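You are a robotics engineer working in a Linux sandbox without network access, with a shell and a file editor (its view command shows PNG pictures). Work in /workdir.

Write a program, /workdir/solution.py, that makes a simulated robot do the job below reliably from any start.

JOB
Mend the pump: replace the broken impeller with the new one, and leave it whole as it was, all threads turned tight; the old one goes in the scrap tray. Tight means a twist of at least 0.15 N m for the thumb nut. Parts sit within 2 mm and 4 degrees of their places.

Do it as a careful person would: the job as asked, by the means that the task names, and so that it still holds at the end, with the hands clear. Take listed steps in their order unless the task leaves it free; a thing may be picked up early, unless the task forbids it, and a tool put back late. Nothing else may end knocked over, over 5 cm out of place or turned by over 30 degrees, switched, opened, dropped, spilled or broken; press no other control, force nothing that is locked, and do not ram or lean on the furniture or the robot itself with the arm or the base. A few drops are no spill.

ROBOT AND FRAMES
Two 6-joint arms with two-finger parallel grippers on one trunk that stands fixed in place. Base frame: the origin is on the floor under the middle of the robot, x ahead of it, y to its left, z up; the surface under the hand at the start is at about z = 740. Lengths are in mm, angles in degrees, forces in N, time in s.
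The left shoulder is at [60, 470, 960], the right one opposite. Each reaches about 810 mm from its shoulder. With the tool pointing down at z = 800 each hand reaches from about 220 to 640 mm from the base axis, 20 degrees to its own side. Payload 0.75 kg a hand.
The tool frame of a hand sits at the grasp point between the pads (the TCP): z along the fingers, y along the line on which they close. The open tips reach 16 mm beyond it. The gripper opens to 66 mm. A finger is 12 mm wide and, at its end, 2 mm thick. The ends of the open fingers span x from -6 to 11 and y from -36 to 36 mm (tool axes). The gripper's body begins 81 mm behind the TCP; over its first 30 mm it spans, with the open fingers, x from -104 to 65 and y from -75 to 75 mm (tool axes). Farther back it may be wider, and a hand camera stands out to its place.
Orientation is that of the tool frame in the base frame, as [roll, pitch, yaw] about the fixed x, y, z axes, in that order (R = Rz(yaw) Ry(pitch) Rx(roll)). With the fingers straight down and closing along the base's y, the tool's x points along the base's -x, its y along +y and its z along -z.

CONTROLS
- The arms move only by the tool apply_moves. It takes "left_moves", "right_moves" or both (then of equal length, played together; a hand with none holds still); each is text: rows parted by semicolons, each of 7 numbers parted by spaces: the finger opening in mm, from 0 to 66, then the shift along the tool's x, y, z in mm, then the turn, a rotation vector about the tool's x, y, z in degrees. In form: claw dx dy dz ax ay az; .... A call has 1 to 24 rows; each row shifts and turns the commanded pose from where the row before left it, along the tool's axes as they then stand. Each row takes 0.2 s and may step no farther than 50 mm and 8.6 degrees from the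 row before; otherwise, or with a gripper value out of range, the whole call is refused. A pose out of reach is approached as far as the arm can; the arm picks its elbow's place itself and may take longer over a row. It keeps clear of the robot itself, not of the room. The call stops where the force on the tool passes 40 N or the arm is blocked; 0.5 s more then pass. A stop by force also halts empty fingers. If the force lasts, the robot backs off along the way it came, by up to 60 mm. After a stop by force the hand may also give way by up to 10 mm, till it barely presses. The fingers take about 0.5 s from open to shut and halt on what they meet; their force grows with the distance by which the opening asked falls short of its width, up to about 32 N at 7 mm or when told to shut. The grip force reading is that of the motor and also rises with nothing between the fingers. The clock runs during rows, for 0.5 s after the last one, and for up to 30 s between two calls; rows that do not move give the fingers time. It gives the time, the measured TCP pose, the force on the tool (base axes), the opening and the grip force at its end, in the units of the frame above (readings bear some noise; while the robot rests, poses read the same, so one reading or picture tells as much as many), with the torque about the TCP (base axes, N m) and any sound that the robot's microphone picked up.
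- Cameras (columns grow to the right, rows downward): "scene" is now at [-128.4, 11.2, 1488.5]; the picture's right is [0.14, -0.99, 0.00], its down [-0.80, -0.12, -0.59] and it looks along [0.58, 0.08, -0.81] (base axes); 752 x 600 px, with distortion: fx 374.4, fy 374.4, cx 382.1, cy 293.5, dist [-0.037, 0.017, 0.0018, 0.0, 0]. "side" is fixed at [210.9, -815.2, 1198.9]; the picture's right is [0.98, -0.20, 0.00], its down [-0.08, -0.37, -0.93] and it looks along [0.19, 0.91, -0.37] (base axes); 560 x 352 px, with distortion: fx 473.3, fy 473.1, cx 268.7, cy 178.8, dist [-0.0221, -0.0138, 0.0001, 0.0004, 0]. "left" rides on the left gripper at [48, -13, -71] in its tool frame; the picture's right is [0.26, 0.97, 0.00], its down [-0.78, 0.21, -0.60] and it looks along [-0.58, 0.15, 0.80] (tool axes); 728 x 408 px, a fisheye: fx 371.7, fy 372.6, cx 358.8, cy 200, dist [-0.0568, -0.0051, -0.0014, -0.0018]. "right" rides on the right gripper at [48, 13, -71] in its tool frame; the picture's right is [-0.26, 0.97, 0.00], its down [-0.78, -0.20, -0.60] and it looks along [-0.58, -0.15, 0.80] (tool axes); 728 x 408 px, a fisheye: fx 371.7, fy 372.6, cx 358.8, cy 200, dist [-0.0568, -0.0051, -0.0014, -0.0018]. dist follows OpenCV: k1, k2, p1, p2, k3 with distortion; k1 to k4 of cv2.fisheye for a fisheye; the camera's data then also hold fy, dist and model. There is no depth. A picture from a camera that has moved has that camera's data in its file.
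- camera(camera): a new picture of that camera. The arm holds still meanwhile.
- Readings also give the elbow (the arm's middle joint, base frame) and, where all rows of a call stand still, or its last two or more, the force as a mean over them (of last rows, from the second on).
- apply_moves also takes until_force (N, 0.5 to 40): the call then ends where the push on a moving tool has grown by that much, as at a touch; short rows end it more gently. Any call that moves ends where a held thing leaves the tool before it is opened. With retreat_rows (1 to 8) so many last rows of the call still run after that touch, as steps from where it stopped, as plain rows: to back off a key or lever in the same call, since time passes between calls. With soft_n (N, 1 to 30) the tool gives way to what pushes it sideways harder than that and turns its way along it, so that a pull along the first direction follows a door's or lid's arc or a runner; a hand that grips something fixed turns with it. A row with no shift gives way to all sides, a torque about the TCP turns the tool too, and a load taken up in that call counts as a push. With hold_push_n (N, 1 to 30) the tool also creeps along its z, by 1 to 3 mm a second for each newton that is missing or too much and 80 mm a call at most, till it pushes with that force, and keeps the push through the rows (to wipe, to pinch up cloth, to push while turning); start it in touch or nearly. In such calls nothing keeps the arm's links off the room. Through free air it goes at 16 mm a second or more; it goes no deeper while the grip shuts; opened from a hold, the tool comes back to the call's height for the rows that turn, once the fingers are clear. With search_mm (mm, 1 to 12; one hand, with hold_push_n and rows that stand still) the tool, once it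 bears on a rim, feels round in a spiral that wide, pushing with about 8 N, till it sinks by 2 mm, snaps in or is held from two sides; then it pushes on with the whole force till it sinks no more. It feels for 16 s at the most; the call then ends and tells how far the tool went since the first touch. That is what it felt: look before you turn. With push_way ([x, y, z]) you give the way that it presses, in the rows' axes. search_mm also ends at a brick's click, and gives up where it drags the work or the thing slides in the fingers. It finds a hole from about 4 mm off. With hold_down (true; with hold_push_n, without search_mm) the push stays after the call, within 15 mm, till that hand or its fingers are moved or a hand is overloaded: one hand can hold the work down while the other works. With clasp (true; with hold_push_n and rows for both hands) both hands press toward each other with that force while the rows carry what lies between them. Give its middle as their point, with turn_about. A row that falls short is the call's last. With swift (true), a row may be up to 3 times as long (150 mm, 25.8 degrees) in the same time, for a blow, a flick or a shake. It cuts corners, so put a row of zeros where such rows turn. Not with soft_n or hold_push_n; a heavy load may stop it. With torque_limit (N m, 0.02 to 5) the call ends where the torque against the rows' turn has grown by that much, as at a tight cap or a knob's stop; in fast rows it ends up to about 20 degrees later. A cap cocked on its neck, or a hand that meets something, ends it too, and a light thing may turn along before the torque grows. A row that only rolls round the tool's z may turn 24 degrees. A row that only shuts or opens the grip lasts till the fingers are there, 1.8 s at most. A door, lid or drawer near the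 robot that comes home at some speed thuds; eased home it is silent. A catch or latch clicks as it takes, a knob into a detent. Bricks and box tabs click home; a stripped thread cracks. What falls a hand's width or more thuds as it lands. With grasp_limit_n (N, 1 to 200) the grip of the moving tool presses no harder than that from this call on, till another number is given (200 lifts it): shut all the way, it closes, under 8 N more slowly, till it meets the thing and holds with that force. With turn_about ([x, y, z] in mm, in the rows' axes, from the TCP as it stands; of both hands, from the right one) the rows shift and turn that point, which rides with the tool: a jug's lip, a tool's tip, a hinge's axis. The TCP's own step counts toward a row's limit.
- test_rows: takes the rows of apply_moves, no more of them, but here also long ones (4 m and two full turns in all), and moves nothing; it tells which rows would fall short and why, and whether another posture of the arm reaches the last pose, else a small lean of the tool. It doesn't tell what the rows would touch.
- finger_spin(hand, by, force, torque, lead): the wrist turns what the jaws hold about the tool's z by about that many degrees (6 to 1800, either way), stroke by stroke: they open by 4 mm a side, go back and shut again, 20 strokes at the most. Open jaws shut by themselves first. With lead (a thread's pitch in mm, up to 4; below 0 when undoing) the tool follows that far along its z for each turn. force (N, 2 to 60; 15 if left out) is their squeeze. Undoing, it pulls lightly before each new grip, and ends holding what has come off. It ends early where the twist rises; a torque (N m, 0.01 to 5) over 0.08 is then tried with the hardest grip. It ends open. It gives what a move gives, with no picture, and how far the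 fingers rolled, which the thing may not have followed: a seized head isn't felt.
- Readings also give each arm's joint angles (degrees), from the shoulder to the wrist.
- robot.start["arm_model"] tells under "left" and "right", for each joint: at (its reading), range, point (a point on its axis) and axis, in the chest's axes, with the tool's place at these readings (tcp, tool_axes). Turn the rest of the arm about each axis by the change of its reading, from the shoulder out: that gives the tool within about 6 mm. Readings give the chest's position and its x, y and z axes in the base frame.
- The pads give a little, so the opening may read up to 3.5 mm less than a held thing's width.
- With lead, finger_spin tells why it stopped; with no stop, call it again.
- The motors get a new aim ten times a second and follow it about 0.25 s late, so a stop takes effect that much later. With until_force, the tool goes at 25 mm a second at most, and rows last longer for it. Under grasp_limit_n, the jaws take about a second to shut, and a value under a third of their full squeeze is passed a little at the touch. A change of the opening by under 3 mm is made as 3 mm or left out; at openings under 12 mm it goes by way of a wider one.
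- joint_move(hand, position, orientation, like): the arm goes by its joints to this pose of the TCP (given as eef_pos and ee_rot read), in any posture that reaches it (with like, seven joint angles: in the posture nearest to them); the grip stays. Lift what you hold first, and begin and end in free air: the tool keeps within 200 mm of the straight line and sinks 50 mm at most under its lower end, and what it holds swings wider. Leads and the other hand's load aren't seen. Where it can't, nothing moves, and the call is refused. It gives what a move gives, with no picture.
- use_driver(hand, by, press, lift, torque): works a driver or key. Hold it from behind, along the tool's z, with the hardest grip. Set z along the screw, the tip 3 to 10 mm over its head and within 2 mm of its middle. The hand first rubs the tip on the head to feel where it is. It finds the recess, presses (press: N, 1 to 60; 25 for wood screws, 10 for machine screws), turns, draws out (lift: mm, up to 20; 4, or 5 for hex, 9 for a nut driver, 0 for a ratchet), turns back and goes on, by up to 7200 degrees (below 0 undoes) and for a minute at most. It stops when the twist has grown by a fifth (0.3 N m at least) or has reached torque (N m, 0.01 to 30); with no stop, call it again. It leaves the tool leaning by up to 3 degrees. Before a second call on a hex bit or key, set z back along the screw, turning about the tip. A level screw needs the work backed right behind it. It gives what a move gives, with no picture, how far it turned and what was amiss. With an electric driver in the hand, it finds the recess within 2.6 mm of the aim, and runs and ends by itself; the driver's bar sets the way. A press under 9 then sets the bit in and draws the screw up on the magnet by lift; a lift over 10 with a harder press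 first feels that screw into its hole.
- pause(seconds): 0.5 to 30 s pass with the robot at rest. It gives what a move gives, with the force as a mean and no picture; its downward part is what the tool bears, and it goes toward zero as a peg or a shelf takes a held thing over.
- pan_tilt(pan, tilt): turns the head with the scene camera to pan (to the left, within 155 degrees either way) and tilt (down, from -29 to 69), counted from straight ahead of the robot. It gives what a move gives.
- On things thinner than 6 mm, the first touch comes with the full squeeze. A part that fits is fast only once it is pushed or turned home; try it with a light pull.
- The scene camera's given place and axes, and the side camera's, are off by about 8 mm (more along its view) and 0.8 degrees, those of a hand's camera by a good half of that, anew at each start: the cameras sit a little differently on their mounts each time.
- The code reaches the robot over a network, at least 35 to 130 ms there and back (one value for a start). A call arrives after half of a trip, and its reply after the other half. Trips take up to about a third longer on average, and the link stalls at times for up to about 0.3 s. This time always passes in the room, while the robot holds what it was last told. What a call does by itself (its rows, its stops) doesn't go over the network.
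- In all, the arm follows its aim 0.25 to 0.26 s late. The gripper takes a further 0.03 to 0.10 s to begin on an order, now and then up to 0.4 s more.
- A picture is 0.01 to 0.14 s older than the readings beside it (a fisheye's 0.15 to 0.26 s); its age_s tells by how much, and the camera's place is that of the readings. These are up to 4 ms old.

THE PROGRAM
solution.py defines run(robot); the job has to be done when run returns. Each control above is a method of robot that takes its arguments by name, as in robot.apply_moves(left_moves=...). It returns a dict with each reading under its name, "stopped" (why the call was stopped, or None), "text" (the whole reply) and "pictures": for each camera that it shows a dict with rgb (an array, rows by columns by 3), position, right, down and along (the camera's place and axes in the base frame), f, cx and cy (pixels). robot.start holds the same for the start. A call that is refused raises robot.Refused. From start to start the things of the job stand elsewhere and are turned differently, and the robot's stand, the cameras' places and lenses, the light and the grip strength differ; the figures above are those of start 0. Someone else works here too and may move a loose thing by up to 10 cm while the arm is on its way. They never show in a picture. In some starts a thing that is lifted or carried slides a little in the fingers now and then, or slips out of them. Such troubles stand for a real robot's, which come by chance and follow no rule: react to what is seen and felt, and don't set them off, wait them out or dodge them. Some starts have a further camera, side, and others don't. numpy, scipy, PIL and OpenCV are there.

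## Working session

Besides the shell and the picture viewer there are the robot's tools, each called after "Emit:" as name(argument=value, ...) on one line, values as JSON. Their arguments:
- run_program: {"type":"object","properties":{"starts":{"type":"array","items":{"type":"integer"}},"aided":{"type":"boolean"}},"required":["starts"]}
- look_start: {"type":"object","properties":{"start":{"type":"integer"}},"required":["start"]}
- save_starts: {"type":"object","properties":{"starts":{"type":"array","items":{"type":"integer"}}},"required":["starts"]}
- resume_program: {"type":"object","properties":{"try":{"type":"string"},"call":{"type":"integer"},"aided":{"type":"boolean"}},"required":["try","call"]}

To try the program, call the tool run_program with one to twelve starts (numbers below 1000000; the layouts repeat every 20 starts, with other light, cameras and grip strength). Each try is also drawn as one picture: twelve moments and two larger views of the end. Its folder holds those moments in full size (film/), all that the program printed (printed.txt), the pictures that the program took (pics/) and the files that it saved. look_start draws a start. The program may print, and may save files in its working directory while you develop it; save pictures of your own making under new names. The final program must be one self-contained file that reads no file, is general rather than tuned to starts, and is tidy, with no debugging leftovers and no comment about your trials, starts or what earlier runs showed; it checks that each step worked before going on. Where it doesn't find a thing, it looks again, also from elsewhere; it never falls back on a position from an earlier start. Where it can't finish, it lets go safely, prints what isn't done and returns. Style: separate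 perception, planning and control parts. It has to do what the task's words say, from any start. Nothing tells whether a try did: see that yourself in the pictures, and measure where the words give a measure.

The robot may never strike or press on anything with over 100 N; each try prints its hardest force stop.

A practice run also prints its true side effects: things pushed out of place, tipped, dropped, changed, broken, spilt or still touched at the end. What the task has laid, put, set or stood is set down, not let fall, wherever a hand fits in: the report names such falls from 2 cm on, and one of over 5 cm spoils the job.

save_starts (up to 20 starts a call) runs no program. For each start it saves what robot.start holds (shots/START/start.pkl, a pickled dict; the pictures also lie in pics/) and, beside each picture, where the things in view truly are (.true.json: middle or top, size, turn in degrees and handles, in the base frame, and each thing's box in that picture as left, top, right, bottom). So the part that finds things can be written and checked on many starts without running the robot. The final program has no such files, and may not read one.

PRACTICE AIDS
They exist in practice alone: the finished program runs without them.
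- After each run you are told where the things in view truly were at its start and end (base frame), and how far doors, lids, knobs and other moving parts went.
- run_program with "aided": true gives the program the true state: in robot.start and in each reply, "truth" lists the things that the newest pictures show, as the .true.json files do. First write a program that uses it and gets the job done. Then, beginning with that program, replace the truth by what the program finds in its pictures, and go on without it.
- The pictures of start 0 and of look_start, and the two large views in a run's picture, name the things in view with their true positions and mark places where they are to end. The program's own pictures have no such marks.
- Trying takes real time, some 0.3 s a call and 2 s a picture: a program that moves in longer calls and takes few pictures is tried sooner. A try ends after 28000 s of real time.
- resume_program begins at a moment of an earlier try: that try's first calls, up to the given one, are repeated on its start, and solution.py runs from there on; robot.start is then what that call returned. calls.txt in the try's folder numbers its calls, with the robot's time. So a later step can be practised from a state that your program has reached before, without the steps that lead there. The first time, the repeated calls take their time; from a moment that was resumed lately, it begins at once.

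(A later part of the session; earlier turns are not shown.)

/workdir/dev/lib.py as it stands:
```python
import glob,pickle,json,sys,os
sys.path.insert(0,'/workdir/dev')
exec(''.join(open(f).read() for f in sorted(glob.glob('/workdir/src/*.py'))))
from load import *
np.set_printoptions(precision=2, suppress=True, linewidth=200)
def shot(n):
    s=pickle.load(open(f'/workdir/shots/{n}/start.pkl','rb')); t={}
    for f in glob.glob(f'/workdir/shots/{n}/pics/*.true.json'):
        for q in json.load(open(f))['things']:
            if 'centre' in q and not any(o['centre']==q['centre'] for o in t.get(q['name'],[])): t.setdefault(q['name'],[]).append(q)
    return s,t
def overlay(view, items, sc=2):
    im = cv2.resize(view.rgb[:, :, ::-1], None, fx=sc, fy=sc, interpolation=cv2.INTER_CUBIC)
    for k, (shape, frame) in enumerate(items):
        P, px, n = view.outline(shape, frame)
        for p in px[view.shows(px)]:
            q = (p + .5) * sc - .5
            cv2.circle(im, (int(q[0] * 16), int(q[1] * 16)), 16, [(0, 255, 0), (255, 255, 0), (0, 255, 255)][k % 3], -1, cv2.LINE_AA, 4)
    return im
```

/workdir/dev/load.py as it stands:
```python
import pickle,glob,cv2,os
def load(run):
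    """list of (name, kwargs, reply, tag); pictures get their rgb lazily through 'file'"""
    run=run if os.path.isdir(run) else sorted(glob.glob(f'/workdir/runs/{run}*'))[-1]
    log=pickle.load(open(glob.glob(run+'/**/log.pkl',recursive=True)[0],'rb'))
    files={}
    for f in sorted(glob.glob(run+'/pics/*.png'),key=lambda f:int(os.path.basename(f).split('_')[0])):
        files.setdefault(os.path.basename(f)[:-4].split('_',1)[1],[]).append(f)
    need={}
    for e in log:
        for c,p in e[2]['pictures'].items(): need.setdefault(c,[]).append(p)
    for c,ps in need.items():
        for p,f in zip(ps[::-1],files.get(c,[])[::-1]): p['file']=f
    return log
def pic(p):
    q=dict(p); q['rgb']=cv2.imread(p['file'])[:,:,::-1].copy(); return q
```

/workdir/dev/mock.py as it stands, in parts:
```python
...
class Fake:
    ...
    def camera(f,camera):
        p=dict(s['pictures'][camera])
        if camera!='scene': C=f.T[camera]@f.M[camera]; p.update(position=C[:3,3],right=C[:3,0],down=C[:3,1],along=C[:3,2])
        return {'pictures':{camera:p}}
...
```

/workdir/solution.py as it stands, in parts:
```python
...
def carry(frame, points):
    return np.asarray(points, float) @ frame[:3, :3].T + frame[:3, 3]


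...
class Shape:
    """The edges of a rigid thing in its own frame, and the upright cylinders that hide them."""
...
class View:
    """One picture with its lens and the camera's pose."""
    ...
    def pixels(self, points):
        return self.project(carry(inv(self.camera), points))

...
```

```bash
cd /workdir && cat > dev/replay.py <<'E'
"""python3 dev/replay.py RUN [upto]: re-runs the run's own program on its logged replies; caches every fit with its view in RUN/fits.pkl"""
import sys,pickle,glob,os,cv2,io,contextlib
d=sorted(glob.glob('/workdir/runs/'+sys.argv[1]))[0]; upto=int(sys.argv[2]) if len(sys.argv)>2 else 10**9
G={}; exec(open(d+'/solution.py').read(),G); log=pickle.load(open(d+'/log.pkl','rb'))
class Done(BaseException): pass
class Replay:
    class Refused(Exception): pass
    def __init__(s): s.i=0; s.start=s.full(0)
    def full(s,i):
        r=dict(log[i][2]); r['pictures']={c:dict(p) for c,p in r['pictures'].items()}
        for c,p in r['pictures'].items():
            f=d+'/pics/%03d_%s.png'%(i,c)
            if not os.path.exists(f): f='/workdir/shots/%d/pics/000_%s.png'%(int(d.split('start')[-1])%20,c)
            p['rgb']=cv2.imread(f)[:,:,::-1].copy(); p['file']=f; s.last=p
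        return r
    def __getattr__(s,name):
        def g(**kw):
            s.i+=1
            if s.i>=min(len(log),upto): raise Done()
            if log[s.i][0]!=name: print('DIVERGED at',s.i,name,log[s.i][0],file=sys.stderr); raise Done()
            if 'refused' in log[s.i][2]: raise s.Refused(log[s.i][2]['refused'])
            return s.full(s.i)
        return g
R=Replay(); fits=[]
def hook(tag,view,shape,expected,fit):
    p={k:v for k,v in R.last.items() if k!='rgb'}
    fits.append(dict(call=R.i,tag=tag,pic=p,camera=view.camera.copy(),blind=cv2.imencode('.png',view.blind)[1],shape=dict(vars(shape)),expected=expected.copy(),frame=fit.frame.copy(),share=fit.share,count=fit.count,truth=log[R.i][2].get('truth',[]),
        arms={a.side:dict(tool=a.tool,mount=a.mount,gap=a.gap) for a in jobs[0].arms}))
jobs=[]; init=G['Eyes'].__init__
def init2(s,r): init(s,r); jobs.append(s)
G['Eyes'].__init__=init2; G['_T'].hook=hook
try:
    with contextlib.redirect_stdout(io.StringIO()): G['run'](R,'/tmp/replay_%s.txt'%os.path.basename(d),False)
except Done: pass
pickle.dump(fits,open(d+'/fits.pkl','wb')); print(os.path.basename(d),R.i,len(fits))
E
cat >> dev/lib.py <<'E'
def fits_of(run):
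    return pickle.load(open(sorted(glob.glob('/workdir/runs/'+run))[0]+'/fits.pkl','rb'))
def view_of(f):
    v=View(pic(f['pic'])); v.camera=f['camera'].copy(); v.blind=cv2.imdecode(f['blind'],0); sh=Shape(); vars(sh).update(f['shape']); return v,sh
def crop(v,im,F,w=130,h=110,sc=2):
    c=(v.pixels(carry(F,(0,0,12)))*sc).astype(int); im=cv2.copyMakeBorder(im,400,400,400,400,0); return im[c[1]+400-h*sc:c[1]+400+h*sc,c[0]+400-w*sc:c[0]+400+w*sc]
def sheet(ims,cols,name='view/m.jpg'):
    ims=list(ims)+[ims[0]*0]*(-len(ims)%cols); cv2.imwrite('/workdir/'+name,np.vstack([np.hstack(ims[k:k+cols]) for k in range(0,len(ims),cols)]),[cv2.IMWRITE_JPEG_QUALITY,88])
def label(im,t): im=np.ascontiguousarray(im); cv2.putText(im,t,(4,16),0,.5,(0,0,0),3); cv2.putText(im,t,(4,16),0,.5,(0,255,255),1); return im
E
ls runs/036_start0/pics | head -5; export OMP_NUM_THREADS=1 OPENBLAS_NUM_THREADS=1; time (printf '%s\n' "036_start0 470" "036_start1 525" "036_start3 680" "036_start8 690" | xargs -P2 -L1 python3 dev/replay.py)
```

```text
000_left.json
000_left.png
000_right.json
000_right.png
000_scene.json
036_start1 14 1
036_start0 14 1
036_start3 14 1
036_start8 14 1DIVERGED at 14 pause apply_moves
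DIVERGED at 14 pause apply_moves
DIVERGED at 14 pause apply_moves
DIVERGED at 14 pause apply_moves

real	0m14.971s
user	0m26.665s
sys	0m1.391s
```

```bash
cd /workdir; ls; wc -l src/*.py dev/*.py
```

```text
__pycache__
ckpt
dev
old
pics
runs
shots
solution.py
src
start0
view
   134 src/10_geometry.py
   202 src/20_shapes.py
   236 src/30_vision.py
    70 src/35_scene.py
    79 src/37_sight.py
   284 src/40_plan.py
   177 src/50_arm.py
   356 src/60_skills.py
   126 src/70_job.py
    32 dev/armfit.py
    27 dev/base0.py
     4 dev/build.py
    45 dev/bundle.py
    20 dev/dbg.py
    38 dev/e1.py
    23 dev/e10.py
    36 dev/e11.py
    12 dev/e12.py
    58 dev/e13.py
    28 dev/e14.py
    22 dev/e2.py
    28 dev/e3.py
    14 dev/e4.py
    29 dev/e5.py
    33 dev/e6.py
    28 dev/e7.py
    49 dev/e8.py
    12 dev/e9.py
    23 dev/f1.py
    36 dev/f2.py
    17 dev/fingerfit.py
    49 dev/fingerfit2.py
    17 dev/kin.py
    28 dev/lib.py
    16 dev/load.py
    25 dev/logwrap.py
    18 dev/map.py
    45 dev/mock.py
    12 dev/mont.py
    50 dev/pumpfit.py
    28 dev/pumpfit2.py
    35 dev/replay.py
    39 dev/stage.py
    13 dev/t1.py
     9 dev/t2.py
     7 dev/t3.py
    92 dev/trace.py
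   106 dev/vis0.py
  2867 total
```

```bash
cd /workdir; cat src/00*.py src/10_geometry.py src/20_shapes.py
```

```text
"""Mend the pump: take off the thumb nuts and the cover, swap the impeller, and put it all together again.

Lengths are in mm and angles in degrees. Poses are 4 x 4 matrices.
"""
from functools import partial
from itertools import combinations

import cv2
import numpy as np
from numpy.linalg import inv, norm
from scipy.spatial.transform import Rotation

# ======================================================================================================
# Geometry
# ======================================================================================================

UP = np.array([0.0, 0.0, 1.0])
UPPER_ARM, FOREARM, HAND = 305.9, 300.0, 199.75


def pose(axes=None, origin=(0, 0, 0)):
    result = np.eye(4)
    if axes is not None:
        result[:3, :3] = axes
    result[:3, 3] = origin
    return result


def shift(x, y, z):
    return pose(None, (x, y, z))


def turn(vector):
    return Rotation.from_rotvec(vector, degrees=True).as_matrix()


def turn_of(axes):
    return Rotation.from_matrix(axes).as_rotvec(degrees=True)


def about_z(angle):
    c, s = np.cos(np.radians(angle)), np.sin(np.radians(angle))
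    return np.array([[c, -s, 0], [s, c, 0], [0, 0, 1.0]])


def about_y(angle):
    c, s = np.cos(np.radians(angle)), np.sin(np.radians(angle))
    return np.array([[c, 0, s], [0, 1.0, 0], [-s, 0, c]])


def step(six):
    """The pose that shifts by the first three numbers and turns by the last three."""
    return pose(turn(six[3:]), six[:3])


def step_of(frame):
    return np.r_[frame[:3, 3], turn_of(frame[:3, :3])]


def carry(frame, points):
    return np.asarray(points, float) @ frame[:3, :3].T + frame[:3, 3]


def wrap(angle):
    return (angle + 180.0) % 360.0 - 180.0


def bearing(vector):
    return np.degrees(np.arctan2(vector[1], vector[0]))


def polar(radius, angle, z=0.0):
    return np.array([radius * np.cos(np.radians(angle)), radius * np.sin(np.radians(angle)), z])


def web(corners, count):
    """Points on all the lines between the corners."""
    shares = np.linspace(0, 1, count)[:, None]
    return np.vstack([a * shares + b * (1 - shares) for a, b in combinations(corners, 2)])


def upright(x, y, z, yaw=0.0):
    return pose(about_z(yaw), (x, y, z))


def standing(frame, z):
    """The frame set upright on the level z."""
    return upright(frame[0, 3], frame[1, 3], z, bearing(frame[:, 0]))


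def raised(frame, by):
    return shift(0, 0, by) @ frame


def apart(first, second):
    """How far two poses are from each other, seen from above."""
    return norm(first[:2, 3] - second[:2, 3])


def tilt_of(frame):
    return np.degrees(np.arccos(np.clip(frame[2, 2], -1, 1)))


def tool_axes(heading, lean=0.0):
    """Fingers down, the camera looking along the heading, and the tips swung that way by the lean."""
    return about_z(heading) @ about_y(-lean) @ np.diag([-1.0, 1.0, -1.0])


def heading_of(tool):
    return bearing(tool[:, 1]) - 90.0


def forward(joints, shoulder):
    axes = about_z(joints[0]) @ about_y(joints[1])
    point = shoulder + axes[:, 2] * UPPER_ARM
    axes = axes @ about_y(joints[2])
    point = point + axes[:, 2] * FOREARM
    axes = axes @ about_z(joints[3]) @ about_y(joints[4]) @ about_z(joints[5])
    return pose(axes, point + axes[:, 2] * HAND)


def backward(tool, shoulder):
    """The joint angles, with the elbow up, that bring the tool to this pose."""
    wrist = tool[:3, 3] - tool[:3, 2] * HAND - shoulder
    elbow = np.arccos(np.clip((wrist @ wrist - UPPER_ARM ** 2 - FOREARM ** 2) / (2 * UPPER_ARM * FOREARM), -1, 1))
    lift = np.arctan2(norm(wrist[:2]), wrist[2]) - np.arctan2(FOREARM * np.sin(elbow),
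                                                              UPPER_ARM + FOREARM * np.cos(elbow))
    swing = np.arctan2(wrist[1], wrist[0])
    rest = (about_z(np.degrees(swing)) @ about_y(np.degrees(lift + elbow))).T @ tool[:3, :3]
    bend = 1.0 if rest[0, 2] >= 0 else -1.0
    return np.degrees([swing, lift, elbow, np.arctan2(bend * rest[1, 2], bend * rest[0, 2]),
                       bend * np.arccos(np.clip(rest[2, 2], -1, 1)), np.arctan2(bend * rest[2, 1], -bend * rest[2, 0])])


# ======================================================================================================
# Perception: the shapes of the parts
# ======================================================================================================

TABLE = 740.0
STUDS = [polar(52.0, angle) for angle in (90.0, 205.0, 335.0)]
FLANGE = 68.0
IMPELLER_SEAT = 71.0
NUT_SEAT = 73.0
NUT_HEIGHT = 36.0
BOARD_FLOOR = 6.0
BOARD_PEGS = [(x, -100.0, 0.0) for x in (-55.0, 0.0, 55.0)]
TRAY_FLOOR = 4.0
LEAD, THREAD = 0.8, 2200.0
TIGHT = 0.15


class Shape:
    """The edges of a rigid thing in its own frame, and the upright cylinders that hide them."""

    def __init__(self):
        self.points = np.zeros((0, 3))
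        self.tangents = np.zeros((0, 3))
        self.facing = np.zeros((0, 3))
        self.barrels = []
        self.solids = []
        self.swept = []

    def _add(self, points, tangents, facing=None):
        self.points = np.vstack([self.points, points])
        self.tangents = np.vstack([self.tangents, tangents])
        self.facing = np.vstack([self.facing, np.zeros_like(points) if facing is None else facing])
        return self

    def ring(self, radius, z, centre=(0, 0), span=(0.0, 360.0), pitch=2.0, near_side=False):
        count = max(3, int(np.radians(span[1] - span[0]) * radius / pitch))
        angles = np.radians(span[0] + (np.arange(count) + 0.5) / count * (span[1] - span[0]))
        out = np.c_[np.cos(angles), np.sin(angles), np.zeros(count)]
        return self._add(out * radius + (centre[0], centre[1], z), np.cross(UP, out), out if near_side else None)

    def line(self, start, end, pitch=2.0, near_side=False):
        start, end = np.array(start, float), np.array(end, float)
        count = max(2, int(norm(end - start) / pitch))
        along = np.tile((end - start) / norm(end - start), (count, 1))
        points = start + ((np.arange(count) + 0.5) / count)[:, None] * (end - start)
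        return self._add(points, along, np.cross(along, UP) if near_side else None)

    def oblong(self, half_x, half_y, corner, z, pitch=5.0, near_side=False):
        for quarter in range(4):
            a, b = (half_x, half_y) if quarter % 2 == 0 else (half_y, half_x)
            axes = about_z(90 * quarter)
            self.line(axes @ (a, corner - b, z), axes @ (a, b - corner, z), pitch, near_side)
            if corner > 0:
                self.ring(corner, z, axes @ (a - corner, b - corner, 0), (90 * quarter, 90 * quarter + 90),
                          pitch, near_side)
        return self

    def barrel(self, radius, low, high, centre=(0, 0), pitch=2.0):
        """An upright cylinder whose two outlines count as edges."""
        self.barrels.append((centre[0], centre[1], radius, low, high, pitch))
        return self

    def solid(self, radius, low, high, centre=(0, 0)):
        self.solids.append((centre[0], centre[1], radius, low, high))
        return self

    def plus(self, other, frame, edges=True):
        """This shape together with another that stands upright at the frame; without edges it only hides."""
        both = Shape()._add(self.points, self.tangents, self.facing)
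        both.barrels, both.solids = list(self.barrels), list(self.solids)
        x, y, z = frame[:3, 3]
        for a, b, radius, low, high in other.solids:
            both.solid(radius, low + z, high + z, carry(frame, (a, b, 0)))
        if edges:
            axes = frame[:3, :3].T
            both._add(carry(frame, other.points), other.tangents @ axes, other.facing @ axes)
            for a, b, radius, low, high, pitch in other.barrels:
                both.barrel(radius, low + z, high + z, carry(frame, (a, b, 0)), pitch)
        return both

    def hulls(self):
        return [np.array([polar(radius + 1, angle, z) + (x, y, 0) for angle in range(0, 360, 30) for z in (low, high)])
                for x, y, radius, low, high in self.solids + self.swept]

    def clearance(self, points):
        """How near the points come to the solids, which are taken to reach all the way down."""
        x, y, radius, _, high = np.array(self.solids).T
        beside, above = np.hypot(points[:, :1] - x, points[:, 1:2] - y) - radius, points[:, 2:] - high
        return np.where((beside > 0) & (above > 0), np.hypot(beside, above), np.maximum(beside, above)).min()

    def hides(self, points, eye):
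        hidden = np.zeros(len(points), bool)
        way = eye - points
        rise = np.where(np.abs(way[:, 2]) < 1e-6, 1e-6, way[:, 2])
        flat = (way[:, :2] ** 2).sum(1) + 1e-9
        for x, y, radius, low, high in self.solids:
            a, b = (low + 0.3 - points[:, 2]) / rise, (high - 0.3 - points[:, 2]) / rise
            enter, leave = np.clip(np.minimum(a, b), 0, 1), np.clip(np.maximum(a, b), 0, 1)
            offset = points[:, :2] - (x, y)
            nearest = np.clip(-(offset * way[:, :2]).sum(1) / flat, enter, leave)
            hidden |= (leave > enter) & (norm(offset + nearest[:, None] * way[:, :2], axis=1) < radius - 0.3)
        return hidden

    def edges(self, eye):
        """The edge points that can be seen from the eye, with their tangents."""
        way = eye - self.points
        shown = ~self.facing.any(axis=1) | ((way * self.facing).sum(1) > 0.12 * norm(way, axis=1))
        points, tangents = [self.points[shown]], [self.tangents[shown]]
        for x, y, radius, low, high, pitch in self.barrels:
            towards = eye[:2] - (x, y)
            if norm(towards) < 1.5 * radius:
                continue
            spread = np.degrees(np.arccos(radius / norm(towards)))
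            count = max(2, int((high - low) / pitch))
            heights = low + (np.arange(count) + 0.5) / count * (high - low)
            for side in (-1, 1):
                points.append(polar(radius, bearing(towards) + side * spread) + (x, y, 0) + np.outer(heights, UP))
                tangents.append(np.tile(side * UP, (count, 1)))
        points, tangents = np.vstack(points), np.vstack(tangents)
        shown = ~self.hides(points, eye)
        return points[shown], tangents[shown]


def nut_shape():
    nut = Shape().ring(11.7, NUT_HEIGHT).barrel(11.9, 25, 35).barrel(5.85, 4, 22).ring(8.1, 1.4, pitch=1.5)
    return nut.solid(11.7, 24, NUT_HEIGHT).solid(5.85, 0, 24.6).solid(8.1, 0, 1.4)


def ear(shape, stud, radius, z, taper, length):
    """Adds the outline of a lug round a stud."""
    angle = bearing(stud)
    shape.ring(radius, z, stud, (angle - 75, angle + 75), 1.5).solid(radius - 0.4, z - 5, z - 0.5, stud)
    shape.solid(radius, z - 5, z - 0.5, 0.78 * stud)
    for side in (-1, 1):
        start = stud + polar(radius, angle + side * (90 - taper), z)
        shape.line(start, start + polar(length, angle + side * (180 - taper)), 1.5)


def cover_shape():
    cover = Shape().ring(17.05, 55).ring(13.9, 55).barrel(17.05, 38, 53).ring(34, 27, pitch=4).ring(37.05, 24, pitch=3)
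    cover.solid(17, 20, 55).solid(34, 0, 27).solid(37, 0, 24)
    for radius in (42, 52, 60):
        cover.solid(10.5, 4, 24, polar(radius, 34))
    for stud in STUDS:
        ear(cover, stud, 9.05, 5.0, 11.3, 13)
        cover.ring(2.85, 5.0, stud, pitch=1.2)
    return cover


def base_shape():
    base = Shape().oblong(74.4, 64.4, 8.3, 14.5).oblong(75.2, 65.1, 8.3, 7.5, near_side=True)
    return base.solid(41.5, 62, FLANGE + 1).solid(38, 14, 62)


def motor_shape():
    motor = base_shape()
    for first, last in ((90, 205), (205, 335), (335, 450)):
        motor.ring(41.8, 69.3, span=(first + 17, last - 17))
    for stud in STUDS:
        ear(motor, stud, 8.85, 69.3, 6.8, 11)
        motor.barrel(2.4, 72, 86, stud).solid(2.4, FLANGE, 88, stud)
    return motor


def impeller_shape(vanes):
    impeller = Shape().ring(21, 3.4).ring(7.05, 22.2, pitch=1.2).barrel(7.05, 15, 21, pitch=1.2)
    for angle in vanes:
        axes = about_z(angle)
        for side in (-1.2, 1.2):
            impeller.line(axes @ (9, side, 14), axes @ (22, side, 14), 1.5)
    impeller.swept.append((0, 0, 22, 0, 14))
    return impeller.solid(7, 0, 22).solid(21, 0, 3)


def finger_shape(gap):
    """The outlines of both fingers as the hand's camera sees them."""
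    fingers = Shape()
    for side in (-1, 1):
        def at(x, y, z):
            return x, side * (y + gap / 2), z
        fingers.line(at(8.9, 3.1, 14.4), at(17.4, 21.0, -27.4), pitch=1.8)
        fingers.line(at(4.7, 0.0, 16.2), at(-0.6, 0.0, 16.2), pitch=0.7)
        fingers.line(at(-1.8, 0.1, 14.6), at(-18.3, 4.7, -31.3), pitch=1.7)
    return fingers


def finger_hulls(gap):
    """Convex pieces that together cover the fingers."""
    wedge = [(8.5, 0, 16.2), (8.5, 2.3, 16.2), (-1.2, 0, 16.2), (-1.2, 2.3, 16.2),
             (19.6, 4, -38), (19.6, 25.7, -38), (-26, 6.8, -52), (-20, 25, -38)]
    heel = [(x, y, z) for x, z in ((19, -36), (25, -43), (28, -52), (27, -62), (0, -66), (-26, -52))
            for y in (4, 30)]
    return [np.array(piece) * (1, side, 1) + (0, side * gap / 2, 0) for piece in (wedge, heel) for side in (-1, 1)]


NUT, COVER, BASE, MOTOR = nut_shape(), cover_shape(), base_shape(), motor_shape()
OLD_IMPELLER, NEW_IMPELLER = impeller_shape(()), impeller_shape((0, 90, 180, 270))
STUD = Shape().barrel(2.4, 2, 13, pitch=0.8)
TRAY = Shape().oblong(75, 60, 8, 30).oblong(74, 59, 8, 0, near_side=True)
BOARD = Shape().oblong(105, 150, 0, 9, pitch=8).oblong(105, 150, 0, 0, pitch=8, near_side=True)

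cat: 'src/00*.py': No such file or directory
```

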